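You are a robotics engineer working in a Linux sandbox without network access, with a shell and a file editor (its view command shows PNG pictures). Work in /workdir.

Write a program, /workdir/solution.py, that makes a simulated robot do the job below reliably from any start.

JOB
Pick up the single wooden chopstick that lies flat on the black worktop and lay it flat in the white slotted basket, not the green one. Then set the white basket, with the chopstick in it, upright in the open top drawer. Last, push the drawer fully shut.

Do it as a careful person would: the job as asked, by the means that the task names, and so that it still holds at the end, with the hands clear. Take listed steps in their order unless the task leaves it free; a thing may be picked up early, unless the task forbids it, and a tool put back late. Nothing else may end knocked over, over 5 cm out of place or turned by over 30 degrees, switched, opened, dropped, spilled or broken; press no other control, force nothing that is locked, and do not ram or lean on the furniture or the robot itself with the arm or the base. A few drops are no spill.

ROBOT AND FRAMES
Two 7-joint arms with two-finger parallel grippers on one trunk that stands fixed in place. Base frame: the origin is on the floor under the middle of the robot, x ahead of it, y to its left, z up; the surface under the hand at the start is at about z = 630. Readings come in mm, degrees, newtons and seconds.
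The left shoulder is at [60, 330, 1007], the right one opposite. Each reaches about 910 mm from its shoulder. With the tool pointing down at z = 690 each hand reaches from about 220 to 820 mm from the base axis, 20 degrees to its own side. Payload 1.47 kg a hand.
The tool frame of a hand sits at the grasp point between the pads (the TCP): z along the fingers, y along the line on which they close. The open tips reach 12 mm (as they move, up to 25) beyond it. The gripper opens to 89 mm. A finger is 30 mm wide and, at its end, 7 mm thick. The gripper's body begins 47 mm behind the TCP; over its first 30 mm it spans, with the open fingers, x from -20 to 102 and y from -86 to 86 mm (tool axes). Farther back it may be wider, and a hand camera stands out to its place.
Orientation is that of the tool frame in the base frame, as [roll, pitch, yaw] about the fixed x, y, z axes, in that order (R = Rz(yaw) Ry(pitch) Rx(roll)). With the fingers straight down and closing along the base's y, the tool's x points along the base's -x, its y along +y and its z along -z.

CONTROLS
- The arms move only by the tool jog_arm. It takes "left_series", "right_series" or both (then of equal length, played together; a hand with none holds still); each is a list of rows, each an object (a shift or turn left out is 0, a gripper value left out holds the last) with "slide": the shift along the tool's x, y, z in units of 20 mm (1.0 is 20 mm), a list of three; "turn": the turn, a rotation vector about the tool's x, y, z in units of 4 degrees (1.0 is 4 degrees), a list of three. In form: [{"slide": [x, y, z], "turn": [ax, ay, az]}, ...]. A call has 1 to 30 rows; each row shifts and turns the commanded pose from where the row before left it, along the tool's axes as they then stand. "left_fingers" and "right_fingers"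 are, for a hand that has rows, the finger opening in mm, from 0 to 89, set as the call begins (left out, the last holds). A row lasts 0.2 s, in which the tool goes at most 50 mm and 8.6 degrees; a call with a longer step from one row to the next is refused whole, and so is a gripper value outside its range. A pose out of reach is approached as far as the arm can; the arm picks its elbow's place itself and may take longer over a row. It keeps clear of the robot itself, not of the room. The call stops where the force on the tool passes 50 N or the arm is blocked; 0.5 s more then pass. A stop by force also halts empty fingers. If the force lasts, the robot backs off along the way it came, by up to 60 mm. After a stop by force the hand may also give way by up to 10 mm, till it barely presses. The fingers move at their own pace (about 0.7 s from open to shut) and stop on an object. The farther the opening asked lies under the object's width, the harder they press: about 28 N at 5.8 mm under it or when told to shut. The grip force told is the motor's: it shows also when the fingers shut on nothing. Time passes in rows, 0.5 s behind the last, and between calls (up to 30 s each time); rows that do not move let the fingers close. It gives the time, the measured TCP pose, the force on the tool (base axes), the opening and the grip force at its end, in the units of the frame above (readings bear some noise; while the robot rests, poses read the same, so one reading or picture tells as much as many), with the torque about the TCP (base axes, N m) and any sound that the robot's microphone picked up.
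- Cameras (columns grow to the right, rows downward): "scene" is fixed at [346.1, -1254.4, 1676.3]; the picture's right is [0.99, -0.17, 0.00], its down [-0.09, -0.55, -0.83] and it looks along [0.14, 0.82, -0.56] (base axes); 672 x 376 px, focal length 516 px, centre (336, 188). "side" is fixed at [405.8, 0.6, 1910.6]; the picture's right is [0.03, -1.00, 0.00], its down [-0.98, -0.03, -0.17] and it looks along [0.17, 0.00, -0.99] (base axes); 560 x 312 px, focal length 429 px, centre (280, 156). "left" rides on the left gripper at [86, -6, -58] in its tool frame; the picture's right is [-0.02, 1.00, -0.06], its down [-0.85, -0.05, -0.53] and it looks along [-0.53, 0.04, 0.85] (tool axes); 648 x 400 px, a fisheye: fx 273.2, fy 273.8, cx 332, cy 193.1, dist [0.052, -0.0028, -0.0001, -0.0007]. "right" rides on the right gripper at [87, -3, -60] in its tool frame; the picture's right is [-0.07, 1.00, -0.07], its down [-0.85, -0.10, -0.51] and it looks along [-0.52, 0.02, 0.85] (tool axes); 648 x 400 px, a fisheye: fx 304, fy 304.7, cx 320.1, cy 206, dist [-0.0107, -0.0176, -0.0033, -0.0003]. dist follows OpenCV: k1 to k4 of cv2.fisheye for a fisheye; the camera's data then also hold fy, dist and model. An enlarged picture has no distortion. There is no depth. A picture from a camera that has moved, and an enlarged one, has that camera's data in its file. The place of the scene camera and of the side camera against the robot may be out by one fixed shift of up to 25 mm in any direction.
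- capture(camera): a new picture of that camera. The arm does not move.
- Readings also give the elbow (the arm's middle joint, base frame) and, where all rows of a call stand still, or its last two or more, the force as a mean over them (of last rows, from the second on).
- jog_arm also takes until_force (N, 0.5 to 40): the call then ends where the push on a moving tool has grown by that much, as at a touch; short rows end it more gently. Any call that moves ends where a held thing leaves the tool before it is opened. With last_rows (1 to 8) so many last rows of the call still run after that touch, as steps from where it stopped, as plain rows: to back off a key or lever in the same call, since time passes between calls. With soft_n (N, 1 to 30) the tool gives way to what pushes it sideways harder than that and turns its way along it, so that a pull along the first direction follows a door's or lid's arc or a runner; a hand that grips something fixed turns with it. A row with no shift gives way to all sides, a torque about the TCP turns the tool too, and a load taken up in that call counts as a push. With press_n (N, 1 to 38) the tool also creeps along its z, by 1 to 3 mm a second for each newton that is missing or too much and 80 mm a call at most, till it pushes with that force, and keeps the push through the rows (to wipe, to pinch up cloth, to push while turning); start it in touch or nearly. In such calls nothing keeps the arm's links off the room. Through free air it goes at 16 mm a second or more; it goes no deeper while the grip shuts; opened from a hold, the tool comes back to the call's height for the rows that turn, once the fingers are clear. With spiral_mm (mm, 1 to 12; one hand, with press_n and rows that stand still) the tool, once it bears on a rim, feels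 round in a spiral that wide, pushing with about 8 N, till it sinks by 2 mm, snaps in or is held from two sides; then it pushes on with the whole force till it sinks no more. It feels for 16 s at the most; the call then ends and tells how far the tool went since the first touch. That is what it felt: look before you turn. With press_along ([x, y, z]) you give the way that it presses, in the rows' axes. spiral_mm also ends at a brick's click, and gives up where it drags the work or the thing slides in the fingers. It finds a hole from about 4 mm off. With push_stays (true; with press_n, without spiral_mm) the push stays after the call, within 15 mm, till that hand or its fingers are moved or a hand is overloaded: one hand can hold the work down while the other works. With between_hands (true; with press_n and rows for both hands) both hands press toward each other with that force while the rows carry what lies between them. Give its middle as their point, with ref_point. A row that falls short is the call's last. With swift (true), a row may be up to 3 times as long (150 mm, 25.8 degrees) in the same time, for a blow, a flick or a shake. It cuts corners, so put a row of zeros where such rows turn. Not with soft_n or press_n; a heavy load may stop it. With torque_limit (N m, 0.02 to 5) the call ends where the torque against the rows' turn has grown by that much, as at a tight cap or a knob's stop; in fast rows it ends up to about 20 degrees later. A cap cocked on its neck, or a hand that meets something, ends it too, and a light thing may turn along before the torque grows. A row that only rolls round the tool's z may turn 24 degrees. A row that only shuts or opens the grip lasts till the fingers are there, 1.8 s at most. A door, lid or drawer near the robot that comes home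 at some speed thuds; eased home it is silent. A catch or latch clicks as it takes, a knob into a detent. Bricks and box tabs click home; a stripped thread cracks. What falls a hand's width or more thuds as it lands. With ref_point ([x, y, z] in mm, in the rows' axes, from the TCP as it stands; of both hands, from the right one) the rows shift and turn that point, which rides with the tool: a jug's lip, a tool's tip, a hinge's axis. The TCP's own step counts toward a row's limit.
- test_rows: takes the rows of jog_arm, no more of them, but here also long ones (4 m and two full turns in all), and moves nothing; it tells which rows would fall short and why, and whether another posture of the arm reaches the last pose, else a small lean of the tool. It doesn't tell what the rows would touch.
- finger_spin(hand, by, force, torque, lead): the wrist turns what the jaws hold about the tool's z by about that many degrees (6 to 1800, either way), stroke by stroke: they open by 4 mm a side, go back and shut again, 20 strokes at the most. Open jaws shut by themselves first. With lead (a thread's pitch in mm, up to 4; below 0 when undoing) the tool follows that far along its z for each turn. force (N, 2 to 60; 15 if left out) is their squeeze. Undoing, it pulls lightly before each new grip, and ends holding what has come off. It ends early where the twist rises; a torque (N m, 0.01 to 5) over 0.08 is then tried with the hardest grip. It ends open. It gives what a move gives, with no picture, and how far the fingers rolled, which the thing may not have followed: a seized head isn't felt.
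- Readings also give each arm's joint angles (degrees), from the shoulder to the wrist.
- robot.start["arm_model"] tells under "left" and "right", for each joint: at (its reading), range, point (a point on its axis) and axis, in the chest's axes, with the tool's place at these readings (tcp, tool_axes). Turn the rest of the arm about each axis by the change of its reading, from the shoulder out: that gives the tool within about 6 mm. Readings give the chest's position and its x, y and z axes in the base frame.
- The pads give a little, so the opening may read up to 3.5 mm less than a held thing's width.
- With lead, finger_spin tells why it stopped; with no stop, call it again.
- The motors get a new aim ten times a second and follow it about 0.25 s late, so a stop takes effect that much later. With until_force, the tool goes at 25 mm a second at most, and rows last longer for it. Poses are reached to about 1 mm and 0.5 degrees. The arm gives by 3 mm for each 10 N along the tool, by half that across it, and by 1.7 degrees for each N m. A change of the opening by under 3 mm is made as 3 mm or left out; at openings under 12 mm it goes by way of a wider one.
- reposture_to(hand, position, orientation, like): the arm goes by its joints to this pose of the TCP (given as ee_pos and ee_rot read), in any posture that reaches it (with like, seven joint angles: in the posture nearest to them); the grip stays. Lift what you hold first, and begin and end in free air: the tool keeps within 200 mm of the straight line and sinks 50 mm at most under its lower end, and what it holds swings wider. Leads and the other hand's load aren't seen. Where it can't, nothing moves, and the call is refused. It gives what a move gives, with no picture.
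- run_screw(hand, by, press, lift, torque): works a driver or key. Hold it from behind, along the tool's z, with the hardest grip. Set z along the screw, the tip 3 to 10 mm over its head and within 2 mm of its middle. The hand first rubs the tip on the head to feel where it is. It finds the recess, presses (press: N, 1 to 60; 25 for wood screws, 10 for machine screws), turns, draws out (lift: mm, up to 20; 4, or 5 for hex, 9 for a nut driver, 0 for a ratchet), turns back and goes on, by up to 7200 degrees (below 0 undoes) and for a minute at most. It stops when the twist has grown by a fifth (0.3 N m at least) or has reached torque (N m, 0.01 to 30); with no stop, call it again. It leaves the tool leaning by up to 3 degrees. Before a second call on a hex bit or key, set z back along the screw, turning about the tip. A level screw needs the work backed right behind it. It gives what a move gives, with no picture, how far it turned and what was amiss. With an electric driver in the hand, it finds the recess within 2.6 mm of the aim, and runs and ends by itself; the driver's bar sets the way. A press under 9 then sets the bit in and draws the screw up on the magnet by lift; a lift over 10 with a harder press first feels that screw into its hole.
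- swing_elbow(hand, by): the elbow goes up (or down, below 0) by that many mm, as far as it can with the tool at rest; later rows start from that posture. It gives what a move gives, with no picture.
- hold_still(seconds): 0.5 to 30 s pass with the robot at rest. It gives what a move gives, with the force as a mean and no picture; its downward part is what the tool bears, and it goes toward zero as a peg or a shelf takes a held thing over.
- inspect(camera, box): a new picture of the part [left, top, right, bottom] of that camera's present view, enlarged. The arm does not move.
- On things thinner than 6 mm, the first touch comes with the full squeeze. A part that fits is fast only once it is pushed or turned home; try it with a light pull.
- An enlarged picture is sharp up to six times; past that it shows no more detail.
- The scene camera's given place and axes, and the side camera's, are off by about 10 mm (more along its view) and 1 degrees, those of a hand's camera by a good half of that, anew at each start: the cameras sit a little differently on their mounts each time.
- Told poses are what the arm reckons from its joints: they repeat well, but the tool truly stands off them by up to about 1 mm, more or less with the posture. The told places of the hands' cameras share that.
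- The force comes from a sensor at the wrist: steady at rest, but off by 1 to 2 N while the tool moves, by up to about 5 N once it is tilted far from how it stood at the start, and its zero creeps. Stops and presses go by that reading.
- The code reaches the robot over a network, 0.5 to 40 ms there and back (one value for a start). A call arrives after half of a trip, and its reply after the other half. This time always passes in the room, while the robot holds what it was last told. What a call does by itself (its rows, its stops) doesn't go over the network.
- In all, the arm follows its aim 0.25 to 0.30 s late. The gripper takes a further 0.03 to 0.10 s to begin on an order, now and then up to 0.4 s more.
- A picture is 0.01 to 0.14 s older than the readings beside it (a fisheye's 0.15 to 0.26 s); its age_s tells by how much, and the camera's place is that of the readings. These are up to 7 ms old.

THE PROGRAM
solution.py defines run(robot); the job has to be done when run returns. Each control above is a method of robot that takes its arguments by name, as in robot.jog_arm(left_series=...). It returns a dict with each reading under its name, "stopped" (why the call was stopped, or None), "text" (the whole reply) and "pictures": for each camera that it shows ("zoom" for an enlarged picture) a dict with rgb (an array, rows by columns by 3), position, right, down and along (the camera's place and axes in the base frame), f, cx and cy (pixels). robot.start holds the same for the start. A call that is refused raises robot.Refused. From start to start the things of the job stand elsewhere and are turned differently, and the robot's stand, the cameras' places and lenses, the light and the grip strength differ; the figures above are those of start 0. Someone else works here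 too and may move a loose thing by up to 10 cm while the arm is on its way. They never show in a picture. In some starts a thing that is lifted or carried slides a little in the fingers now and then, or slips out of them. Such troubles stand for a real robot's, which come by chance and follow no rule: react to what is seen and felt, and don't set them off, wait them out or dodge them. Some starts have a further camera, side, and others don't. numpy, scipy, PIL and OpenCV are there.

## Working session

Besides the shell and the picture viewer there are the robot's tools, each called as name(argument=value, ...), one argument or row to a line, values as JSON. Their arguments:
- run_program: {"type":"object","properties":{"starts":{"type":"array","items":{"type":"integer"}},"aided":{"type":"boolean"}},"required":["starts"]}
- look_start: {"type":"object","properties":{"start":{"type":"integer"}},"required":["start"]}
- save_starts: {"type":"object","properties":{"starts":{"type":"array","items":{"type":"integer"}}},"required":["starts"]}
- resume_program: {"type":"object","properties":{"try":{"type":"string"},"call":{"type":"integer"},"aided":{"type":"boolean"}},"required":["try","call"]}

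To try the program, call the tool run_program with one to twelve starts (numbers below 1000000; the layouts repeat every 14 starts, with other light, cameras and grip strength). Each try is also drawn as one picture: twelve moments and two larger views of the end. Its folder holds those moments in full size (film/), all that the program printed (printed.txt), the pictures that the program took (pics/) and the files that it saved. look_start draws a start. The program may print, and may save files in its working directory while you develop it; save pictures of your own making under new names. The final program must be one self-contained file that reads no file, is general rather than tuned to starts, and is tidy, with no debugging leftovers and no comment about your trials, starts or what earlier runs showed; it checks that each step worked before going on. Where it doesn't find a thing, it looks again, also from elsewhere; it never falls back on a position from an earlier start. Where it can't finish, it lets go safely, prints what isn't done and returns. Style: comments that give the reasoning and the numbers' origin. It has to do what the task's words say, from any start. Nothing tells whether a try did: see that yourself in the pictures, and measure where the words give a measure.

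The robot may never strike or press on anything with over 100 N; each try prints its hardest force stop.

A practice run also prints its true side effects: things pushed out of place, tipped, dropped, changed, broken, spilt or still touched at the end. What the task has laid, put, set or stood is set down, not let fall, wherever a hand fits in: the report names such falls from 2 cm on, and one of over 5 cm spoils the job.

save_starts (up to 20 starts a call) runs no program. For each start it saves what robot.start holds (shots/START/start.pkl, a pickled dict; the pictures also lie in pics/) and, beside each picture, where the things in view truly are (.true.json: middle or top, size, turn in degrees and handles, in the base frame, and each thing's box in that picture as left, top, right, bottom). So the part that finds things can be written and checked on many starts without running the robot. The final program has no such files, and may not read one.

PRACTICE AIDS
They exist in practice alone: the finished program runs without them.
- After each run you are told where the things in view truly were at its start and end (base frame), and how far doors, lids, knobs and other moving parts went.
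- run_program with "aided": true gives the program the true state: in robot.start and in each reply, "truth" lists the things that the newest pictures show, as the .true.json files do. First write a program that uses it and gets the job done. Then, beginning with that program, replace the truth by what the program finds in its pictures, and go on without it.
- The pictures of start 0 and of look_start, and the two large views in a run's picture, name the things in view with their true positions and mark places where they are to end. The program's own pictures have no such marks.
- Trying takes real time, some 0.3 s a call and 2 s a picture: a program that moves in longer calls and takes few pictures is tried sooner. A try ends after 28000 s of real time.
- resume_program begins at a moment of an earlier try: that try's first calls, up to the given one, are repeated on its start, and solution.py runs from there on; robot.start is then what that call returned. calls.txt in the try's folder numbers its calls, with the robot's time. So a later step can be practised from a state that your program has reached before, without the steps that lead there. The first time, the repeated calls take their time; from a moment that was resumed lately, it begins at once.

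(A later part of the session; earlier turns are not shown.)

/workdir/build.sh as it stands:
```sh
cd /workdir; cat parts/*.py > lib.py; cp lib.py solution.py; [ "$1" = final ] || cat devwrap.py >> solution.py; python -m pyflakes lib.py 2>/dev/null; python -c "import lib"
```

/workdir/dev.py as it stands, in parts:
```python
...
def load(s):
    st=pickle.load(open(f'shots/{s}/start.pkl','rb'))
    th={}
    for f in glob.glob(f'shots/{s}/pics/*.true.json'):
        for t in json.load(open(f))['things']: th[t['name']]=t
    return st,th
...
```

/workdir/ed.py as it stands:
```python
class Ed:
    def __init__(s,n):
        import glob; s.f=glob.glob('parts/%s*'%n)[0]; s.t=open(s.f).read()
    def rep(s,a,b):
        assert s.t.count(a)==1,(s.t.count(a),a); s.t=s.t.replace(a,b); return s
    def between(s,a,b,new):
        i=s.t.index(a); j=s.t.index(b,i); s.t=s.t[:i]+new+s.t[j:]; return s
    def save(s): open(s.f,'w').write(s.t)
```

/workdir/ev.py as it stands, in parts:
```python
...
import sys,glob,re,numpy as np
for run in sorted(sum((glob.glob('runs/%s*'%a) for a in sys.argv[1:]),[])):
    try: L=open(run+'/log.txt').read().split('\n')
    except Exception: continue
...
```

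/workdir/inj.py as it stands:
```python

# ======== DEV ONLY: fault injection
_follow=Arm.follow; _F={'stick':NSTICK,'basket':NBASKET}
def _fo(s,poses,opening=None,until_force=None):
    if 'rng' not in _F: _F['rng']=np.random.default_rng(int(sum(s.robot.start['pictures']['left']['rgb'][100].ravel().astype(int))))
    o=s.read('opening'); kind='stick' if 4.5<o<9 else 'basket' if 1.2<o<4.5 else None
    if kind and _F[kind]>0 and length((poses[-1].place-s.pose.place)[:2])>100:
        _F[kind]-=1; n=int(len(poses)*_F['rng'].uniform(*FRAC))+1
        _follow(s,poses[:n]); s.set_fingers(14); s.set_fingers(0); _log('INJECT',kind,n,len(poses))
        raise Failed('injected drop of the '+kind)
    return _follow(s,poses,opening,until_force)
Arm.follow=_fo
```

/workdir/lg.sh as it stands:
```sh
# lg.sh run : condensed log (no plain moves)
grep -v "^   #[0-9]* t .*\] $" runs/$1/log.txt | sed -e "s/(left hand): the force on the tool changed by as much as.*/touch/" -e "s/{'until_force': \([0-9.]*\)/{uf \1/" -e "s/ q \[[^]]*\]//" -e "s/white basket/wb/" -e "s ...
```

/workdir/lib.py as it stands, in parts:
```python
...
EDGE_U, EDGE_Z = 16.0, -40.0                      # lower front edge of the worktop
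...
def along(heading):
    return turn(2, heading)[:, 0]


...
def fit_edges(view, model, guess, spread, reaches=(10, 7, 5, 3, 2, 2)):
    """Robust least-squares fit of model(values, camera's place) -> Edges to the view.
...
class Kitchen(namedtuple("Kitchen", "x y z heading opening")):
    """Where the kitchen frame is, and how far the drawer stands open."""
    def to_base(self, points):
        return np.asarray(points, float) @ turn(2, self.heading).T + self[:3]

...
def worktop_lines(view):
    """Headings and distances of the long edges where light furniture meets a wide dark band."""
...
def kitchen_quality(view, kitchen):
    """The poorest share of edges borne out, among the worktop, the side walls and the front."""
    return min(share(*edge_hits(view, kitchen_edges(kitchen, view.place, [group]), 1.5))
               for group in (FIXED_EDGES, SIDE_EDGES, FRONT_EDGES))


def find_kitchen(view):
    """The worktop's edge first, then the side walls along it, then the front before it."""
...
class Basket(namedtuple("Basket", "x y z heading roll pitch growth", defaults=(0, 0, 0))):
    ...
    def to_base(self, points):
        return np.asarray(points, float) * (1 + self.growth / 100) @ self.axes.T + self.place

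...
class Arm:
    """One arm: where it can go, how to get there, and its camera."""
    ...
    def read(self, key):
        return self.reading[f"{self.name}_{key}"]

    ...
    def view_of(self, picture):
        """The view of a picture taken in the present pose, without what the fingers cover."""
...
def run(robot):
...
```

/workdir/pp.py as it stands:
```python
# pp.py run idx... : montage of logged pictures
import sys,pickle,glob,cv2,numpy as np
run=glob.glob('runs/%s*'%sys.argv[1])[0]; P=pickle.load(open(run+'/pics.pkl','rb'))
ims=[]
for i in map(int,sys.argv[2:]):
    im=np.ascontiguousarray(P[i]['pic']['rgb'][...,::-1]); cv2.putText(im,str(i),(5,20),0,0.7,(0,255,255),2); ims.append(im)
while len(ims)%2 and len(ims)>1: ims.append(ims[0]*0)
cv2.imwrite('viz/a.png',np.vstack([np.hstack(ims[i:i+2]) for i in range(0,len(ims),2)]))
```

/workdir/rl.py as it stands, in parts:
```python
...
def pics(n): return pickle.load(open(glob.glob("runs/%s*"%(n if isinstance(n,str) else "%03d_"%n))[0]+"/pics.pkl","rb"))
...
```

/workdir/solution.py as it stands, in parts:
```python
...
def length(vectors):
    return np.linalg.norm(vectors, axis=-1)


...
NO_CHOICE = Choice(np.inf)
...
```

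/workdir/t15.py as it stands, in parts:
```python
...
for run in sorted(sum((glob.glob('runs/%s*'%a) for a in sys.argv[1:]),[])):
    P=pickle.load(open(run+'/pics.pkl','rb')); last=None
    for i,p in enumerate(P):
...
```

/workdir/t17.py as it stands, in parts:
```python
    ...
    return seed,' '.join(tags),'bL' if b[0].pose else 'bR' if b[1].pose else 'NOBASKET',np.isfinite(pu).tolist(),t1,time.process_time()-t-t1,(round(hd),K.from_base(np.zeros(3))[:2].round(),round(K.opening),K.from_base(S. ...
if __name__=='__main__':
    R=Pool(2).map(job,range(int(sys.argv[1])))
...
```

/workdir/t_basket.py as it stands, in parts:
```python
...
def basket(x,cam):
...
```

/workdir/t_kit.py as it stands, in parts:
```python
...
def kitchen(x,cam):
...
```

run_program(
  starts=[30,32,37,36],
  aided=true,
)

```text
start 30: the program ran to its end; ended at 172 s after 70 calls; force stops 0; side effects: chopstick was dropped, not set down; chopstick was let fall 7 cm into its place; picture: runs/026_start30/film.png
truly, at the start (base frame, mm): chopstick middle [170.0, 944.0, 844.0], turned -67.0 degrees; white basket top [379.0, 684.0, 845.0], turned 108.0 degrees; slotted basket middle [376.0, 683.0, 865.0], turned 108.0 degrees; top drawer inside top [657.0, 256.0, 621.0], turned -40.0 degrees; top drawer middle [650.0, 248.0, 655.0], slid to 280.0 (shut 0.0, open 420.0); kitchen scale tare button middle [228.0, 966.0, 860.0], slid to -0.0 (shut 0.0, open 2.0)
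truly, at the end (base frame, mm): chopstick middle [821.0, 434.0, 628.0], turned 141.0 degrees; slotted basket middle [804.0, 426.0, 645.0], turned -40.0 degrees; top drawer middle [830.0, 462.0, 655.0], slid to -0.0 (shut 0.0, open 420.0)
truly, parts that move: top drawer slides from 0 (shut) to 420 (open) mm: 280 at the start, -0 to 280 on the way, -0 at the end; kitchen scale tare button slides from 0 (shut) to 2 (open) mm: -0 at the start, -0 to -0 on the way, -0 at the end
Trouble: injected drop of the stick.
Done: the chopstick is in the white basket, and that is in the shut drawer.

start 32: the program ran to its end; ended at 203 s after 93 calls; force stops 0; side effects: chopstick was dropped, not set down; chopstick was let fall 6 cm into its place; picture: runs/026_start32/film.png
truly, at the start (base frame, mm): chopstick middle [417.0, 789.0, 843.0], turned -82.0 degrees; white basket top [678.0, 387.0, 844.0], turned -74.0 degrees; slotted basket middle [681.0, 388.0, 864.0], turned -74.0 degrees; top drawer inside top [695.0, 145.0, 620.0], turned -51.0 degrees; top drawer middle [687.0, 138.0, 654.0], slid to 294.7 (shut 0.0, open 420.0)
truly, at the end (base frame, mm): chopstick middle [902.0, 293.0, 633.0], turned -43.0 degrees; slotted basket middle [891.0, 300.0, 644.0], turned -52.0 degrees; top drawer middle [915.0, 324.0, 654.0], slid to -0.0 (shut 0.0, open 420.0)
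truly, parts that move: top drawer slides from 0 (shut) to 420 (open) mm: 294.7 at the start, -0 to 294.7 on the way, -0 at the end; kitchen scale tare button slides from 0 (shut) to 2 (open) mm: -0 at the start, -0 to -0 on the way, -0 at the end
Trouble: injected drop of the stick.
Trouble: injected drop of the stick.
Done: the chopstick is in the white basket, and that is in the shut drawer.

start 37: the program ran to its end; ended at 203 s after 91 calls; force stops 0; side effects: chopstick was let fall 4 cm into its place; picture: runs/026_start37/film.png
truly, at the start (base frame, mm): chopstick middle [360.0, 797.0, 846.0], turned -121.0 degrees; white basket top [531.0, 570.0, 847.0], turned -25.0 degrees; slotted basket middle [532.0, 573.0, 867.0], turned -25.0 degrees; top drawer inside top [653.0, 147.0, 623.0], turned -52.0 degrees; top drawer middle [644.0, 140.0, 657.0], slid to 304.0 (shut 0.0, open 420.0)
truly, at the end (base frame, mm): chopstick middle [807.0, 275.0, 630.0], turned 128.0 degrees; slotted basket middle [812.0, 270.0, 647.0], turned -51.0 degrees; top drawer middle [884.0, 327.0, 657.0], slid to -0.0 (shut 0.0, open 420.0)
truly, parts that move: top drawer slides from 0 (shut) to 420 (open) mm: 304 at the start, -0 to 304 on the way, -0 at the end; kitchen scale tare button slides from 0 (shut) to 2 (open) mm: -0 at the start, -0 to -0 on the way, -0 at the end; crockery cupboard door turns from 0 (shut) to 92 (open) degrees: 0 at the start, 0 to 0 on the way, 0 at the end
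Trouble: injected drop of the stick.
Done: the chopstick is in the white basket, and that is in the shut drawer.

start 36: the program ran to its end; ended at 182 s after 84 calls; force stops 0; side effects: chopstick was let fall 2 cm into its place; picture: runs/026_start36/film.png
truly, at the start (base frame, mm): chopstick middle [708.0, 196.0, 851.0], turned 164.0 degrees; white basket top [652.0, -79.0, 852.0], turned -85.0 degrees; slotted basket middle [656.0, -78.0, 872.0], turned -85.0 degrees; top drawer inside top [535.0, -276.0, 628.0], turned -95.0 degrees; top drawer middle [525.0, -275.0, 662.0], slid to 280.0 (shut 0.0, open 420.0)
truly, at the end (base frame, mm): chopstick middle [786.0, -278.0, 635.0], turned 85.0 degrees; slotted basket middle [760.0, -278.0, 652.0], turned -94.0 degrees; top drawer middle [804.0, -297.0, 662.0], slid to -0.0 (shut 0.0, open 420.0)
truly, parts that move: top drawer slides from 0 (shut) to 420 (open) mm: 280 at the start, -0 to 280 on the way, -0 at the end; kitchen scale tare button slides from 0 (shut) to 2 (open) mm: -0 at the start, -0 to -0 on the way, -0 at the end; middle drawer slides from 0 (shut) to 420 (open) mm: 0 at the start, 0 to 0 on the way, 0 at the end
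Trouble: injected drop of the stick.
Done: the chopstick is in the white basket, and that is in the shut drawer.
```

```bash
cd /workdir && python ev.py 026; for s in 30 32 37 36; do echo == $s; sh lg.sh 026_start$s 150 | grep -A22 "INJECT" | grep "PIC\|stick_is_in\|pinch" | tail -7; done
```

```text
026_start30 H(0,-1,0)r0 t1 -1 [injected drop of the stick] B(270,1,0,0) d2/0 d15/1 d1/0 t0 click
026_start32 H(0,-1,0)r0 t-0 1 [injected drop of the stick] H(0,-1,-20)r0 t-0 -19 [injected drop of the stick] B(90,1,0,0) d1/0 d1/0 d1/0 t-0 click
026_start36 H(-20,-1,0)r0 t1 1 [injected drop of the stick] H(-10,-1,-40)r0 t1 B(90,1,0,0) d1/0 d5/0 d0/1 t-1 click
026_start37 H(0,-1,0)r0 t3 -1 [injected drop of the stick] H(0,1,60)r-3.8 t0 t0 B(270,-1,0,0) d1/1 d0/0 d0/0 t-0 click
== 30
   #25 PIC 3 (chopstick,[370. 690. 848.],-71.0,(843.0,853.0)) (wb,[379. 684. 845.],108.0,) tilt (0,0)
   #28 PIC 4 (chopstick,[370. 690. 848.],-71.0,(843.0,853.0)) (wb,[379. 684. 845.],108.0,) tilt (0,0)
stick_is_in -> True
   #31 PIC 5 (chopstick,[370. 690. 848.],-71.0,(843.0,853.0)) (wb,[379. 684. 845.],108.0,) tilt (0)
   #34 PIC 6 (chopstick,[370. 690. 848.],-71.0,(843.0,853.0)) (wb,[379. 684. 845.],108.0,) tilt (0,0)
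   #40 PIC 7 (chopstick,[370. 690. 878.],-71.0,(873.0,883.0)) (wb,[381. 685. 874.],109.0,) tilt (0,0)
   #46 PIC 8 (wb,[617. 206. 860.],-39.0,) tilt (0)
== 32
   #49 PIC 7 (wb,[707. 476. 844.],-73.0,) tilt (0,0)
stick_is_in -> True
   #52 PIC 8 (wb,[707. 476. 844.],-73.0,) tilt (0)
   #55 PIC 9 (wb,[707. 476. 844.],-73.0,) tilt (0)
   #58 PIC 10 (wb,[707. 476. 844.],-73.0,) tilt (0,0)
   #64 PIC 11 (wb,[705. 475. 874.],-74.0,) tilt (0,0)
   #68 PIC 12 (wb,[659. 112. 873.],-52.0,) tilt (0)
== 37
   #26 PIC 3 (chopstick,[502. 612. 894.],172.0,(889.0,898.0)) (wb,[531. 570. 847.],-25.0,) tilt (0,0)
   #29 PIC 4 (chopstick,[502. 612. 894.],172.0,(889.0,898.0)) (wb,[531. 570. 847.],-25.0,) tilt (0,0)
stick_is_in -> False
   #33 PIC 5 (chopstick,[502. 612. 894.],172.0,(889.0,898.0)) (wb,[531. 570. 847.],-25.0,) tilt (0,0)
pinch_stick -> None 843.3 1.30
   #49 PIC 6 (chopstick,[524. 573. 850.],155.0,(845.0,855.0)) (wb,[531. 570. 847.],-25.0,) tilt (0,0)
== 36
   #25 PIC 3 (chopstick,[655. -49. 878.],102.0,(851.0,904.0)) (wb,[652. -79. 852.],-85.0,) tilt (0,0)
   #28 PIC 4 (chopstick,[655. -49. 878.],102.0,(851.0,904.0)) (wb,[652. -79. 852.],-85.0,) tilt (0,0)
stick_is_in -> False
   #31 PIC 5 (chopstick,[655. -49. 878.],102.0,(851.0,904.0)) (wb,[652. -79. 852.],-85.0,) tilt (0,0)
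pinch_stick -> None 848.4 5.5
   #44 PIC 6 (chopstick,[653. -77. 855.],95.0,(850.0,860.0)) (wb,[651. -80. 852.],-82.0,) tilt (0,0)
stick_is_in -> True
```

```bash
cd /workdir && mkdir -p keep && cp -r parts keep/parts_026 && sh build.sh && (echo "NSTICK,NBASKET,FRAC=0,1,(0.3,0.95)"; cat inj.py) >> solution.py
```

```text
(no output)
```

run_program(
  starts=[30,32,37,36],
  aided=true,
)

```text
start 30: the program ran to its end; ended at 231 s after 109 calls; force stops 0; side effects: none; picture: runs/027_start30/film.png
truly, at the start (base frame, mm): chopstick middle [170.0, 944.0, 844.0], turned -67.0 degrees; white basket top [379.0, 684.0, 845.0], turned 108.0 degrees; slotted basket middle [376.0, 683.0, 865.0], turned 108.0 degrees; top drawer inside top [657.0, 256.0, 621.0], turned -40.0 degrees; top drawer middle [650.0, 248.0, 655.0], slid to 280.0 (shut 0.0, open 420.0); kitchen scale tare button middle [228.0, 966.0, 860.0], slid to -0.0 (shut 0.0, open 2.0)
truly, at the end (base frame, mm): chopstick middle [770.0, 383.0, 628.0], turned 142.0 degrees; white basket top [761.0, 375.0, 624.0], turned -40.0 degrees; slotted basket middle [763.0, 378.0, 645.0], turned -40.0 degrees; top drawer middle [830.0, 462.0, 655.0], slid to -0.0 (shut 0.0, open 420.0)
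truly, parts that move: top drawer slides from 0 (shut) to 420 (open) mm: 280 at the start, -0 to 280 on the way, -0 at the end; kitchen scale tare button slides from 0 (shut) to 2 (open) mm: -0 at the start, -0 to -0 on the way, -0 at the end
Trouble: injected drop of the basket.
Done: the chopstick is in the white basket, and that is in the shut drawer.

start 32: the program ran to its end; ended at 150 s after 68 calls; force stops 0; side effects: basket was dropped, not set down; picture: runs/027_start32/film.png
truly, at the start (base frame, mm): chopstick middle [417.0, 789.0, 843.0], turned -82.0 degrees; white basket top [678.0, 387.0, 844.0], turned -74.0 degrees; slotted basket middle [681.0, 388.0, 864.0], turned -74.0 degrees; top drawer inside top [695.0, 145.0, 620.0], turned -51.0 degrees; top drawer middle [687.0, 138.0, 654.0], slid to 294.7 (shut 0.0, open 420.0)
truly, at the end (base frame, mm): chopstick middle [892.0, 331.0, 627.0], turned -65.0 degrees; slotted basket middle [885.0, 325.0, 644.0], turned -53.0 degrees; top drawer middle [915.0, 324.0, 654.0], slid to -0.0 (shut 0.0, open 420.0)
truly, parts that move: top drawer slides from 0 (shut) to 420 (open) mm: 294.7 at the start, -0 to 294.7 on the way, -0 at the end; kitchen scale tare button slides from 0 (shut) to 2 (open) mm: -0 at the start, -0 to -0 on the way, -0 at the end
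Trouble: injected drop of the basket.
Done: the chopstick is in the white basket, and that is in the shut drawer.

start 37: the program ran to its end; ended at 246 s after 128 calls; force stops 0; side effects: none; picture: runs/027_start37/film.png
truly, at the start (base frame, mm): chopstick middle [360.0, 797.0, 846.0], turned -121.0 degrees; white basket top [531.0, 570.0, 847.0], turned -25.0 degrees; slotted basket middle [532.0, 573.0, 867.0], turned -25.0 degrees; top drawer inside top [653.0, 147.0, 623.0], turned -52.0 degrees; top drawer middle [644.0, 140.0, 657.0], slid to 304.0 (shut 0.0, open 420.0)
truly, at the end (base frame, mm): chopstick middle [838.0, 294.0, 630.0], turned 129.0 degrees; slotted basket middle [868.0, 313.0, 647.0], turned -51.0 degrees; top drawer middle [884.0, 327.0, 657.0], slid to -0.0 (shut 0.0, open 420.0)
truly, parts that move: top drawer slides from 0 (shut) to 420 (open) mm: 304 at the start, -0 to 304 on the way, -0 at the end; kitchen scale tare button slides from 0 (shut) to 2 (open) mm: -0 at the start, -0 to -0 on the way, -0 at the end
Trouble: injected drop of the basket.
Trouble: the drawer was not seen well from above.
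Done: the chopstick is in the white basket, and that is in the shut drawer.

start 36: the program ran to its end; ended at 136 s after 62 calls; force stops 0; side effects: basket was dropped, not set down; picture: runs/027_start36/film.png
truly, at the start (base frame, mm): chopstick middle [708.0, 196.0, 851.0], turned 164.0 degrees; white basket top [652.0, -79.0, 852.0], turned -85.0 degrees; slotted basket middle [656.0, -78.0, 872.0], turned -85.0 degrees; top drawer inside top [535.0, -276.0, 628.0], turned -95.0 degrees; top drawer middle [525.0, -275.0, 662.0], slid to 280.0 (shut 0.0, open 420.0)
truly, at the end (base frame, mm): chopstick middle [810.0, -256.0, 635.0], turned 84.0 degrees; slotted basket middle [778.0, -254.0, 652.0], turned -96.0 degrees; top drawer middle [804.0, -297.0, 662.0], slid to -0.0 (shut 0.0, open 420.0)
truly, parts that move: top drawer slides from 0 (shut) to 420 (open) mm: 280 at the start, -0 to 280 on the way, -0 at the end; kitchen scale tare button slides from 0 (shut) to 2 (open) mm: -0 at the start, -0 to -0 on the way, -0 at the end; middle drawer slides from 0 (shut) to 420 (open) mm: 0 at the start, 0 to 0 on the way, 0 at the end
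Trouble: injected drop of the basket.
Done: the chopstick is in the white basket, and that is in the shut drawer.
```

```bash
cd /workdir && sh lg.sh 027_start37 170 | grep "PIC\|find_kitchen\|measure_drawer\|INJ\|FAILED" | sed -n 1,60p | cut -c1-130
```

```text
find_kitchen -> Kitchen(680.3,174.0,839.9,37.3,306.2)
   #6 PIC 0 (chopstick,[360. 797. 846.],-121.0,(841.0,851.0)) (wb,[531. 570. 847.],-25.0,) tilt (0,0)
   #9 PIC 1 (chopstick,[360. 797. 846.],-121.0,(841.0,851.0)) (wb,[531. 570. 847.],-25.0,) tilt (0,0)
   #18 PIC 2 (chopstick,[358. 799. 915.],-120.0,(910.0,920.0)) (wb,[531. 570. 847.],-25.0,) tilt (0,0)
   #21 PIC 3 (chopstick,[532. 568. 921.],155.0,(917.0,926.0)) (wb,[531. 570. 847.],-25.0,) tilt (0,0)
   #27 PIC 4 (chopstick,[532. 571. 850.],156.0,(845.0,855.0)) (wb,[531. 570. 847.],-25.0,) tilt (0,0)
   #34 PIC 5 (chopstick,[532. 570. 850.],156.0,(846.0,855.0)) (wb,[531. 570. 847.],-25.0,) tilt (0,0)
   #37 PIC 6 (chopstick,[532. 570. 850.],156.0,(846.0,855.0)) (wb,[531. 570. 847.],-25.0,) tilt (0)
find_kitchen -> Kitchen(682.5,171.6,841.0,38.7,304.8)
measure_drawer -> None Kitchen(682.3,170.3,843.1,38.7,303.3)
   #40 PIC 7 (chopstick,[532. 570. 850.],156.0,(846.0,855.0)) (wb,[531. 570. 847.],-25.0,) tilt (0,0)
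   #46 PIC 8 (wb,[532. 571. 877.],-24.0,) tilt (0,0)
INJECT basket 14 21
go_on FAILED injected drop of the basket
   #54 PIC 9 (wb,[541. 381. 847.],-33.0,) tilt (0)
   #58 PIC 10 (wb,[541. 381. 847.],-33.0,) tilt (0)
   #62 PIC 11 (wb,[541. 381. 847.],-33.0,) tilt (0)
   #66 PIC 12 (wb,[541. 381. 847.],-33.0,) tilt (0,0)
   #69 PIC 13 (wb,[541. 381. 847.],-33.0,) tilt (0)
   #72 PIC 14 (wb,[541. 381. 847.],-33.0,) tilt (0)
find_kitchen -> Kitchen(838.2,333.7,854.0,59.4,165.5)
   #75 PIC 15 (wb,[541. 381. 847.],-33.0,) tilt (0)
find_kitchen -> None
   #78 PIC 16 (wb,[541. 381. 847.],-33.0,) tilt (0)
find_kitchen -> None
measure_drawer FAILED the drawer was not seen well from above
go_on FAILED the drawer was not seen well from above
   #81 PIC 17 (wb,[541. 381. 847.],-33.0,) tilt (0,0)
   #84 PIC 18 (wb,[541. 381. 847.],-33.0,) tilt (0)
   #87 PIC 19 (wb,[541. 381. 847.],-33.0,) tilt (0)
find_kitchen -> None
   #90 PIC 20 (wb,[541. 381. 847.],-33.0,) tilt (0)
find_kitchen -> Kitchen(683.0,171.1,840.0,39.0,305.9)
measure_drawer -> None Kitchen(681.4,171.1,843.1,38.8,303.3)
   #93 PIC 21 (wb,[541. 381. 847.],-33.0,) tilt (0)
   #99 PIC 22 (wb,[540. 380. 876.],-32.0,) tilt (0)
   #103 PIC 23 (wb,[622. 123. 874.],-51.0,) tilt (1)
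   #108 PIC 24 (wb,[623. 123. 656.],-51.0,) tilt (1)
   #118 PIC 25 (wb,[625. 123. 627.],-51.0,) tilt (0)
```

```bash
cd /workdir && python pp.py 027_start37 6 14 15 16
```

```text
(no output)
```

View /workdir/viz/a.png

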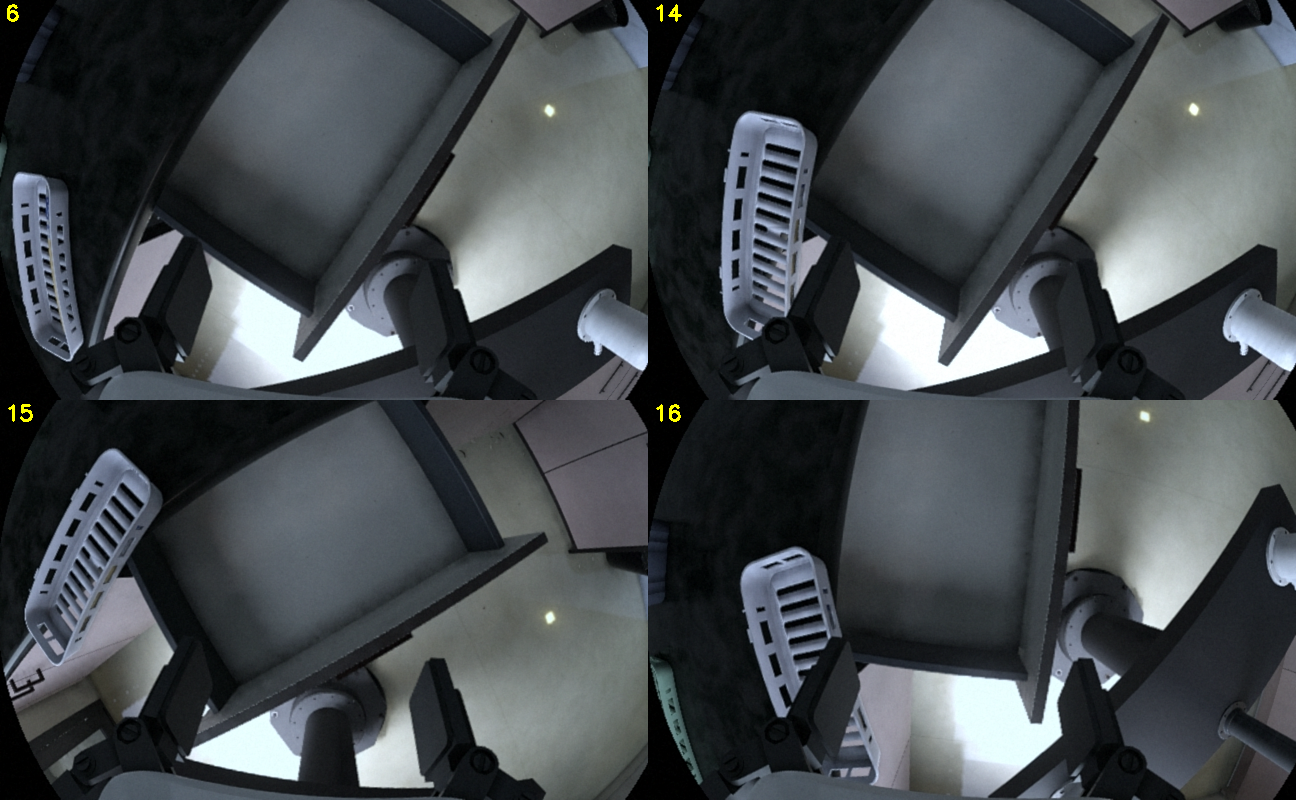

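```bash
cd /workdir && cat > e31.py <<'EOF'
from ed import Ed
e=Ed('30')
e.rep('def find_kitchen(view):','def find_kitchen(view, known_lines=()):')
e.rep("for heading, distance in worktop_lines(view):","for heading, distance in (*known_lines, *worktop_lines(view)):")
e.save()
e=Ed('60')
e.rep('''        kitchen = self.kitchen
        for swing, v in ((0, 60)''','''        kitchen = self.kitchen
        edge = (kitchen.heading, along(kitchen.heading) @ kitchen.to_base([EDGE_U, 0, 0]))
        for swing, v in ((0, 60)''')
e.rep("found = find_kitchen(view)\n","found = find_kitchen(view, [edge])\n")
e.save()
EOF
python e31.py && sh build.sh && cat > t18.py <<'EOF'
import sys,glob,pickle,re,numpy as np
from multiprocessing import Pool
from lib import *
def mkview(p):
    a=Arm.__new__(Arm); a.name=p['cam']; a.reading=p['r']; a.camera_shift=p['cal'][a.name]
    return a.view_of(p['pic'])
def one(run):
    try: L=open(run+'/log.txt').read().split('\n'); P=pickle.load(open(run+'/pics.pkl','rb'))
    except Exception: return []
    out=[]; last=None
    for l in L:
        m=re.search(r'PIC (\d+)',l)
        if m: last=int(m[1])
        if l.startswith('find_kitchen') and last is not None and P[last].get('kitchen'):
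            p=P[last]; v=mkview(p); k=Kitchen(*p['kitchen'])
            f=find_kitchen(v,[(k.heading,along(k.heading)@k.to_base([EDGE_U,0,0]))])
            if f is None: out.append('%s %d None'%(run,last)); continue
            g=Kitchen(*fit_edges(v,kitchen_edges,f._replace(z=k.z),[10,10,0,1,10],(7,5,3,2,2)))
            out.append('%s %d q%.2f %s d%s'%(run[5:],last,kitchen_quality(v,f),np.round(g,1),np.round(np.subtract(g,k),0)))
    return out
if __name__=='__main__':
    np.set_printoptions(suppress=True)
    runs=sorted(sum((glob.glob('runs/%s*'%a) for a in sys.argv[1:]),[]))
    with Pool(4) as pool:
        for o in pool.imap(one,runs):
            for l in o: print(l)
EOF
python t18.py 027 026 024 022
```

```text
022_start12 19 q0.73 [ 598.7 -303.9  852.4   -0.6  260.7] d[-0. -1.  0. -0. -1.]
022_start14 7 q0.78 [ 572.4 -402.4  850.3   -5.8  279.4] d[6. 6. 0. 0. 1.]
022_start15 6 q0.77 [ 602.8 -287.2  841.1   -1.9  280.3] d[-1.  1.  0. -0. -2.]
022_start16 8 q0.75 [672.3 264.8 840.7  49.3 280.6] d[39.  4.  0. -0. 16.]
022_start17 6 q0.81 [ 558.4 -260.2  844.3   -2.2  307.3] d[-3.  2.  0.  1. -1.]
022_start18 7 q0.74 [716.7 163.  840.2  39.3 294.1] d[-2. -4.  0. -0. -3.]
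022_start19 6 q0.76 [655.8 246.4 845.6  45.2 304.6] d[-4.  4.  0.  1. -0.]
022_start26 7 q0.83 [ 601.9 -302.4  850.6    0.   261.2] d[-0.  3.  0.  0. -1.]
024_start12 8 q0.79 [ 599.1 -303.4  851.9   -0.6  261.3] d[ 0. -0.  0. -0. -0.]
024_start20 6 q0.81 [ 661.4 -250.   847.7    2.2  279.5] d[-1.  4.  0.  0. -1.]
024_start21 6 q0.82 [ 652.1 -271.9  856.9   -0.8  254.3] d[-1. -5.  0. -0. -2.]
024_start22 6 q0.73 [ 552.3 -288.3  848.2   -4.2  285.3] d[  4. -14.   0.   1.   6.]
024_start23 6 q0.75 [687.  171.  843.   38.4 304.4] d[-1.  6.  0.  1. -1.]
024_start24 6 q0.78 [ 617.2 -298.6  845.8    1.2  269.1] d[-2. -2.  0.  1. -1.]
024_start25 6 q0.78 [ 608.5 -322.7  841.3   -1.   279.6] d[ 2.  3.  0.  1. -1.]
024_start27 6 q0.76 [ 578.6 -305.5  841.6    1.3  297. ] d[-6.  4.  0. -0. -1.]
024_start29 6 q0.76 [ 600.7 -285.1  841.    -2.   279.7] d[-5.  4.  0. -0. -2.]
024_start40 7 q0.82 [ 601.5 -305.5  851.2   -0.2  261.3] d[-2. -3.  0. -0. -1.]
026_start30 5 q0.75 [664.8 264.4 840.9  50.4 279.3] d[-4. -1.  0.  1.  1.]
026_start32 8 q0.58 [719.1 159.3 840.4  38.8 294.8] d[-1. -4.  0. -1. -1.]
026_start32 9 q0.83 [718.8 161.1 840.4  38.9 294.5] d[-2. -3.  0. -1. -1.]
026_start36 7 q0.82 [ 547.5 -280.3  848.4   -4.7  279. ] d[-9. -4.  0.  0. -3.]
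026_start37 7 q0.70 [682.  170.1 843.3  38.7 302.9] d[ 2. -4.  0.  1. -3.]
027_start30 6 q0.75 [664.4 264.8 840.8  50.4 279.6] d[-4. -1.  0.  1.  1.]
027_start30 14 q0.75 [664.7 264.3 840.8  50.4 279.1] d[ 0. -0.  0. -0. -0.]
027_start32 6 q0.58 [719.  159.  840.5  38.8 294.8] d[-1. -5.  0. -1. -1.]
027_start32 7 q0.83 [719.  161.  840.5  38.9 294.3] d[-1. -3.  0. -1. -1.]
027_start36 6 q0.80 [ 547.6 -280.4  848.    -4.7  279.7] d[-9. -4.  0.  0. -2.]
027_start37 6 q0.71 [682.3 170.3 843.1  38.7 303.3] d[ 2. -4.  0.  1. -3.]
027_start37 14 q0.55 [682.2 170.4 843.1  38.7 303.2] d[-0.  0.  0. -0. -0.]
027_start37 15 q0.70 [681.5 171.1 843.1  38.8 303.1] d[-1.  1.  0.  0. -0.]
027_start37 16 q0.68 [682.1 171.3 843.1  38.7 303.1] d[-0.  1.  0. -0. -0.]
027_start37 19 q0.56 [682.1 170.3 843.1  38.7 303.1] d[-0. -0.  0.  0. -0.]
027_start37 20 q0.70 [681.4 171.1 843.1  38.8 303.3] d[-1.  1.  0.  0. -0.]
```

```bash
cd /workdir && cat > inj2.py <<'EOF'

# ======== DEV ONLY: force the right arm for the basket and the drawer, and one shift of the basket
_strain=Arm.strain
Arm.strain=lambda s,p: np.inf if s.name=='left' and _T['job'].steps_done>=1 else _strain(s,p)
_ps=plan_stick; _B={}
def plan_stick(arm,stick,level,basket,extra,with_lay=True):
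    b0=_B.setdefault('b',basket)
    if with_lay and length((basket.place-b0.place)[:2])<50: return NO_CHOICE
    return _ps(arm,stick,level,basket,extra,with_lay)
EOF
sh build.sh && cat inj2.py >> solution.py
```

```text
(no output)
```

run_program(
  starts=[22,17,25],
  aided=true,
)

```text
start 22: the program ran to its end; ended at 258 s after 129 calls; force stops 0; side effects: none; picture: runs/028_start22/film.png
truly, at the start (base frame, mm): chopstick middle [708.0, 196.0, 851.0], turned 164.0 degrees; white basket top [652.0, -79.0, 852.0], turned -85.0 degrees; slotted basket middle [656.0, -78.0, 872.0], turned -85.0 degrees; top drawer inside top [535.0, -276.0, 628.0], turned -95.0 degrees; top drawer middle [525.0, -275.0, 662.0], slid to 280.0 (shut 0.0, open 420.0)
truly, at the end (base frame, mm): chopstick middle [760.0, -244.0, 635.0], turned 86.0 degrees; slotted basket middle [760.0, -244.0, 652.0], turned -95.0 degrees; top drawer middle [804.0, -297.0, 662.0], slid to -0.0 (shut 0.0, open 420.0)
truly, parts that move: top drawer slides from 0 (shut) to 420 (open) mm: 280 at the start, 0 to 280 on the way, -0 at the end; kitchen scale tare button slides from 0 (shut) to 2 (open) mm: -0 at the start, -0 to -0 on the way, -0 at the end
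Done: the chopstick is in the white basket, and that is in the shut drawer.

start 17: the program ran to its end; ended at 223 s after 104 calls; force stops 0; side effects: none; picture: runs/028_start17/film.png
truly, at the start (base frame, mm): chopstick middle [773.0, 308.0, 848.0], turned 27.0 degrees; white basket top [711.0, -12.0, 849.0], turned 65.0 degrees; slotted basket middle [708.0, -10.0, 869.0], turned 65.0 degrees; top drawer inside top [518.0, -257.0, 625.0], turned -93.0 degrees; top drawer middle [507.0, -256.0, 659.0], slid to 307.2 (shut 0.0, open 420.0)
truly, at the end (base frame, mm): chopstick middle [792.0, -250.0, 632.0], turned -92.0 degrees; slotted basket middle [785.0, -249.0, 649.0], turned 87.0 degrees; top drawer middle [814.0, -270.0, 659.0], slid to -0.0 (shut 0.0, open 420.0)
truly, parts that move: top drawer slides from 0 (shut) to 420 (open) mm: 307.2 at the start, -0 to 307.2 on the way, -0 at the end; kitchen scale tare button slides from 0 (shut) to 2 (open) mm: -0 at the start, -0 to -0 on the way, -0 at the end; crockery cupboard door turns from 0 (shut) to 92 (open) degrees: 0 at the start, 0 to 0 on the way, 0 at the end
Done: the chopstick is in the white basket, and that is in the shut drawer.

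start 25: the program ran to its end; ended at 165 s after 78 calls; force stops 0; side effects: none; picture: runs/028_start25/film.png
truly, at the start (base frame, mm): chopstick middle [763.0, 504.0, 845.0], turned -16.0 degrees; white basket top [749.0, -95.0, 845.0], turned -52.0 degrees; slotted basket middle [752.0, -92.0, 865.0], turned -52.0 degrees; top drawer inside top [594.0, -323.0, 621.0], turned -91.0 degrees; top drawer middle [583.0, -323.0, 655.0], slid to 280.0 (shut 0.0, open 420.0)
truly, at the end (base frame, mm): chopstick middle [531.0, -321.0, 629.0], turned -91.0 degrees; white basket top [531.0, -319.0, 625.0], turned -91.0 degrees; slotted basket middle [534.0, -319.0, 645.0], turned -91.0 degrees; top drawer inside top [594.0, -323.0, 621.0], turned -91.0 degrees; top drawer middle [583.0, -323.0, 655.0], slid to 280.0 (shut 0.0, open 420.0); balcony door middle [128.0, 1022.0, 1014.0], slid to 0.0 (shut 0.0, open 550.0)
truly, parts that move: top drawer slides from 0 (shut) to 420 (open) mm: 280 at the start, 280 to 280 on the way, 280 at the end; kitchen scale tare button slides from 0 (shut) to 2 (open) mm: -0 at the start, -0 to -0 on the way, -0 at the end; balcony door slides from 0 (shut) to 550 (open) mm: 0 at the start, 0 to 0 on the way, 0 at the end; middle drawer slides from 0 (shut) to 420 (open) mm: 0 at the start, 0 to 0 on the way, 0 at the end
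Trouble: the fingers came down on the basket.
Trouble: the drawer's front is out of reach.
Not done: the drawer is not shut.
```

```bash
cd /workdir && python ev.py 028; sh lg.sh 028_start25 190 | tail -42
```

```text
028_start17 B(90,1,0,0) d3/0 d1/0 d0/0 t2 shift_basket H(0,1,-80)r0 t2 -80 -80.5 t-0 -81 B(90,-1,0,0) d2/0 d1/0 d1/0 t-0 click
028_start22 B(90,1,0,0) d18/0 d0/0 d0/0 t4 shift_basket B(90,1,0,0) d6/0 d0/0 d0/0 t4 shift_basket H(-20,-1,0)r0 t1 2 2.50 t0 2.50 B(90,-1,0,0) d2/0 d7/0 d1/0 t1 click
028_start25 B(0,1,0,-10) shift_basket [the fingers came down on the basket] H(-20,1,-80)r0 t4 -80.5 -80.5 t-0 -81.5 B(90,-1,0,10) d3/1 d1/0 d1/0 t1 [the drawer's front is out of reach]
best_arm -> Choice(3.2,Pose([683.8 529.9 866.1],-16.4,0,-20),StickGrip(-20,1,-80))
   #17 PIC 3 (chopstick,[763. 504. 845.],-16.0,(840.0,849.0)) (wb,[792. -55. 845.],-53.0,) tilt (0)
find_stick -> Stick([760.6 505.6 841. ],-15.8,0.76)
hover_over_stick -> (StickGrip(-20,1,-80),Choice(0.00,Pose([683.9 528.3 866.1],-16.3,0,-20),22.0))
   #21 t 54.2 l 30 {uf 3.0} [684.1 527.5 869.9] F [-0.2 -0.2  0.6] o 21.6 {'stopped': 'row 27 touch
touch_down -> 3.8
pinch_stick -> None 841.3 6.8
   #26 PIC 4 (chopstick,[763. 504. 914.],-17.0,(909.0,919.0)) (wb,[792. -55. 845.],-53.0,) tilt (0)
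held_offset -> -80.5
   #30 PIC 5 (chopstick,[792. -58. 919.],-53.0,(915.0,923.0)) (wb,[792. -55. 845.],-53.0,) tilt (0,0)
held_offset -> -80.5
see_basket -> True B(791.3,-54.4,841.3,127.5,,0.13) q 0.87
   #34 t 77.7 l 20 {uf 5.0} [742.6   9.7 873.1] F [0.1 0.1 0.5] o 6.8 {'stopped': 'row 17 touch
touch_down -> -0.30
   #36 PIC 6 (chopstick,[792. -56. 849.],-53.0,(845.0,853.0)) (wb,[791. -55. 845.],-53.0,) tilt (0,0)
held_offset -> -81.5
   #43 PIC 7 (chopstick,[793. -56. 849.],-53.0,(844.0,853.0)) (wb,[791. -55. 845.],-53.0,) tilt (0,0)
see_basket -> True B(791.3,-54.1,841.3,127.5,,0.30) q 0.89
find_stick -> Stick([791.4 -54.  848.3],-52.6,0.98)
stick_is_in -> True
   #46 PIC 8 (chopstick,[793. -56. 849.],-53.0,(844.0,853.0)) (wb,[791. -55. 845.],-53.0,) tilt (0)
find_kitchen -> Kitchen(609.6,-321.9,838.4,-1.04,281.2)
measure_drawer -> None Kitchen(608.4,-323.1,841.3,-1.03,279.2)
best_arm -> Choice(1.63,Pose([747.9 -81.9 881.1],127.5,-8.3,10),BasketGrip(90,-1,0,10))
   #52 PIC 9 (chopstick,[793. -56. 849.],-53.0,(844.0,853.0)) (wb,[791. -55. 845.],-53.0,) tilt (0,0)
see_basket -> True B(792.3,-55.8,841.3,126.8,,0.69) q 0.81
hover_over_basket -> (BasketGrip(90,-1,0,10),Pose([748.4 -83.1 881.1],126.8,-8.3,10))
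   #58 PIC 10 (chopstick,[790. -58. 878.],-53.0,(873.0,883.0)) (wb,[790. -57. 875.],-53.0,) tilt (0,0)
see_held_basket ->  exp B(792.1,-55.7,870.8,126.8,0.10,-0.00,0.69) got B(790.6,-57.9,872.0,126.9,0.09,-0.99,0.69) q 0.82
   #62 PIC 11 (chopstick,[ 531. -321.  877.],-91.0,(872.0,882.0)) (wb,[ 531. -319.  874.],-91.0,) tilt (1)
see_held_basket ->  exp B(531.5,-321.6,870.3,89.1,-0.26,0.12,0.69) got B(531.7,-321.9,869.7,89.0,-0.26,0.54,0.69) q 0.79
   #67 PIC 12 (chopstick,[ 531. -320.  658.],-90.0,(654.0,663.0)) (wb,[ 531. -319.  655.],-91.0,) tilt (0)
see_held_basket ->  exp B(531.9,-320.9,651.3,89.3,-0.19,-0.16,0.69) got B(531.8,-320.6,651.7,89.4,-0.19,-0.61,0.69) q 0.83
   #71 t 147.9 r 30 {uf 6.0} [ 481.8 -314.8  660.6] F [-0.2  0.2  0.8] o 2.80 {'stopped': 'row 19 (right hand): the force on the tool changed by as much as'}
touch_down -> 0.58
   #77 PIC 13 (chopstick,[ 531. -321.  629.],-91.0,(624.0,633.0)) (wb,[ 531. -319.  625.],-91.0,) tilt (0)
camera_shift -> [-5.5 -1.8 -4. ]
find_stick -> Stick([ 533.  -318.9  628.5],-91.3,0.87)
basket_is_stowed -> True
best_arm -> Choice(inf,None,None)
shut_drawer FAILED the drawer's front is out of reach
go_on FAILED the drawer's front is out of reach
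```

View /workdir/runs/028_start22/film.png

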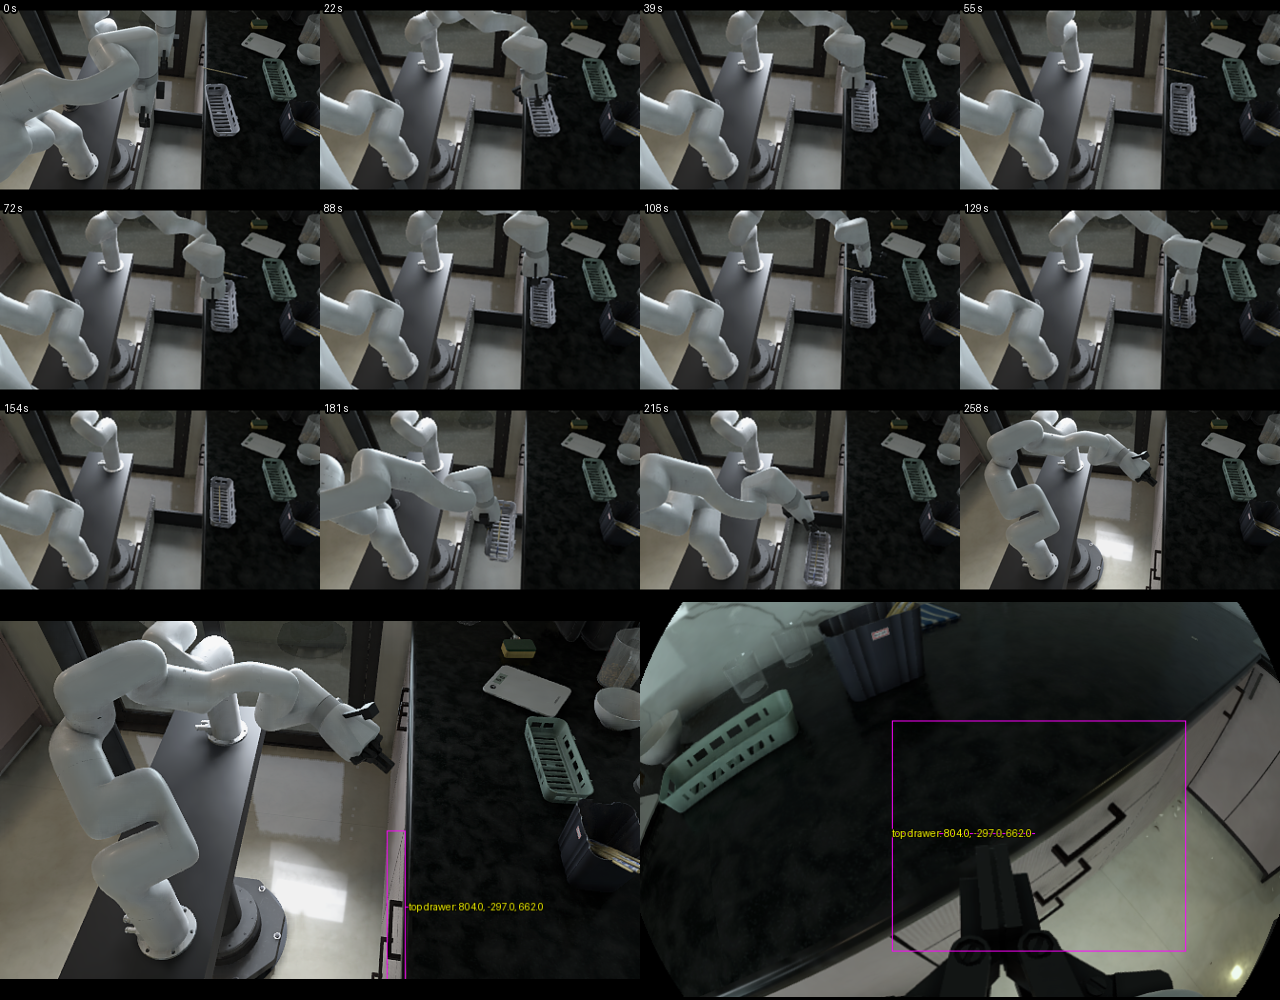

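```bash
cd /workdir && sh lg.sh 028_start22 190 | sed -n 3,36p; echo; sh lg.sh 028_start25 190 | sed -n 3,20p
```

```text
find_kitchen -> Kitchen(548.5,-274.0,846.7,-5.1,279.2)
basket_is_stowed -> False
best_arm -> Choice(35.6,None,None)
   #5 PIC 0 (chopstick,[708. 196. 851.],164.0,(847.0,856.0)) (wb,[652. -79. 852.],-85.0,) tilt (0,0)
camera_shift -> [2.  1.5 8. ]
find_white_basket -> B(654.5,-89.6,847.5,95.4,,2.94) q 0.81
find_stick -> Stick([715.5 189.8 850.2],164.4,0.85)
best_arm -> Choice(inf,None,None)
best_arm -> Choice(0.13,Pose([601.7 -94.6 890.7],275.4,8.3,0),BasketGrip(90,1,0,0))
   #8 PIC 1 (chopstick,[708. 196. 851.],164.0,(847.0,856.0)) (wb,[652. -79. 852.],-85.0,) tilt (0,0)
see_basket -> True B(649.7,-82.4,846.7,95.7,,2.47) q 0.79
hover_over_basket -> (BasketGrip(90,1,0,0),Pose([597.1 -87.6 889.9],275.7,8.3,0))
   #14 PIC 2 (chopstick,[708. 196. 851.],164.0,(847.0,856.0)) (wb,[ 652. -136.  882.],-84.0,) tilt (0,0)
see_held_basket ->  exp B(649.2,-81.5,876.6,95.7,0.10,-0.10,2.47) got B(645.6,-99.1,880.5,95.6,0.10,0.15,2.47) q 0.68
   #18 PIC 3 (chopstick,[708. 196. 851.],164.0,(847.0,856.0)) (wb,[659. -70. 877.],-95.0,) tilt (0,0)
see_held_basket ->  exp B(660.1,-32.6,876.2,85.1,0.10,-0.05,2.47) got B(659.7,-32.6,876.1,85.1,0.10,-0.10,2.47) q 0.67
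   #21 PIC 4 (chopstick,[708. 196. 851.],164.0,(847.0,856.0)) (wb,[659. -70. 878.],-95.0,) tilt (0,0)
see_held_basket ->  exp B(659.8,-32.5,876.7,85.1,0.10,-0.10,2.47) got B(659.5,-32.2,876.9,85.1,0.10,-0.08,2.47) q 0.67
   #24 t 44.3 l 30 {uf 6.0} [614.6 -12.5 889.7] F [0.1 0.1 0.7] o 2.80 {'stopped': 'row 17 touch
touch_down -> 3.7
shift_basket -> None
best_arm -> Choice(35.6,None,None)
   #30 PIC 5 (chopstick,[708. 196. 851.],164.0,(847.0,856.0)) (wb,[659. -71. 852.],-95.0,) tilt (0,0)
camera_shift -> [2.  1.5 8.2]
find_white_basket -> B(662.2,-81.7,847.4,84.9,,2.88) q 0.85
find_stick -> Stick([715.4 189.5 850.2],164.3,0.88)
best_arm -> Choice(inf,None,None)
best_arm -> Choice(0.03,Pose([609.4 -77.  890.7],264.9,8.3,0),BasketGrip(90,1,0,0))
   #33 PIC 6 (chopstick,[708. 196. 851.],164.0,(847.0,856.0)) (wb,[659. -71. 852.],-95.0,) tilt (0,0)
see_basket -> True B(655.7,-74.4,846.7,85.0,,2.43) q 0.80
hover_over_basket -> (BasketGrip(90,1,0,0),Pose([603.1 -69.8 889.9],265.0,8.3,0))
   #39 PIC 7 (chopstick,[708. 196. 851.],164.0,(847.0,856.0)) (wb,[653. -71. 882.],-95.0,) tilt (0,0)
see_held_basket ->  exp B(655.7,-74.9,876.9,85.0,0.00,0.10,2.43) got B(650.6,-74.0,880.4,84.9,0.00,0.23,2.43) q 0.76
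   #43 PIC 8 (chopstick,[708. 196. 851.],164.0,(847.0,856.0)) (wb,[663. -30. 879.],-96.0,) tilt (1,0)

find_kitchen -> Kitchen(606.8,-325.8,837.5,-1.81,280.6)
basket_is_stowed -> False
best_arm -> Choice(37.7,None,None)
   #5 PIC 0 (chopstick,[763. 504. 845.],-16.0,(840.0,849.0)) (wb,[749. -95. 845.],-52.0,) tilt (0,0)
camera_shift -> [ 0.8 -3.2 -0.8]
find_white_basket -> B(748.8,-95.3,837.8,127.8,,1.26) q 0.86
find_stick -> Stick([761.8 508.  841. ],-16.3,1.03)
best_arm -> Choice(inf,None,None)
best_arm -> Choice(5.1,Pose([666.8  17.5 883. ],217.8,8.3,-10),BasketGrip(0,1,0,-10))
   #8 PIC 1 (chopstick,[763. 504. 845.],-16.0,(840.0,849.0)) (wb,[749. -95. 845.],-52.0,) tilt (0,0)
see_basket -> True B(751.7,-95.0,837.5,127.8,,1.82) q 0.84
hover_over_basket -> (BasketGrip(0,1,0,-10),Pose([669.2  18.4 882.8],217.8,8.3,-10))
   #10 t 28.4 l 12 {uf 3.0} [669.7  18.6 912.8] F [-0.2  0.1  0.5] o 21.6 {'stopped': 'row 7 touch
shift_basket FAILED the fingers came down on the basket
go_on FAILED the fingers came down on the basket
basket_is_stowed -> False
best_arm -> Choice(37.7,None,None)
   #14 PIC 2 (chopstick,[763. 504. 845.],-16.0,(840.0,849.0)) (wb,[792. -55. 845.],-53.0,) tilt (0,0)
```

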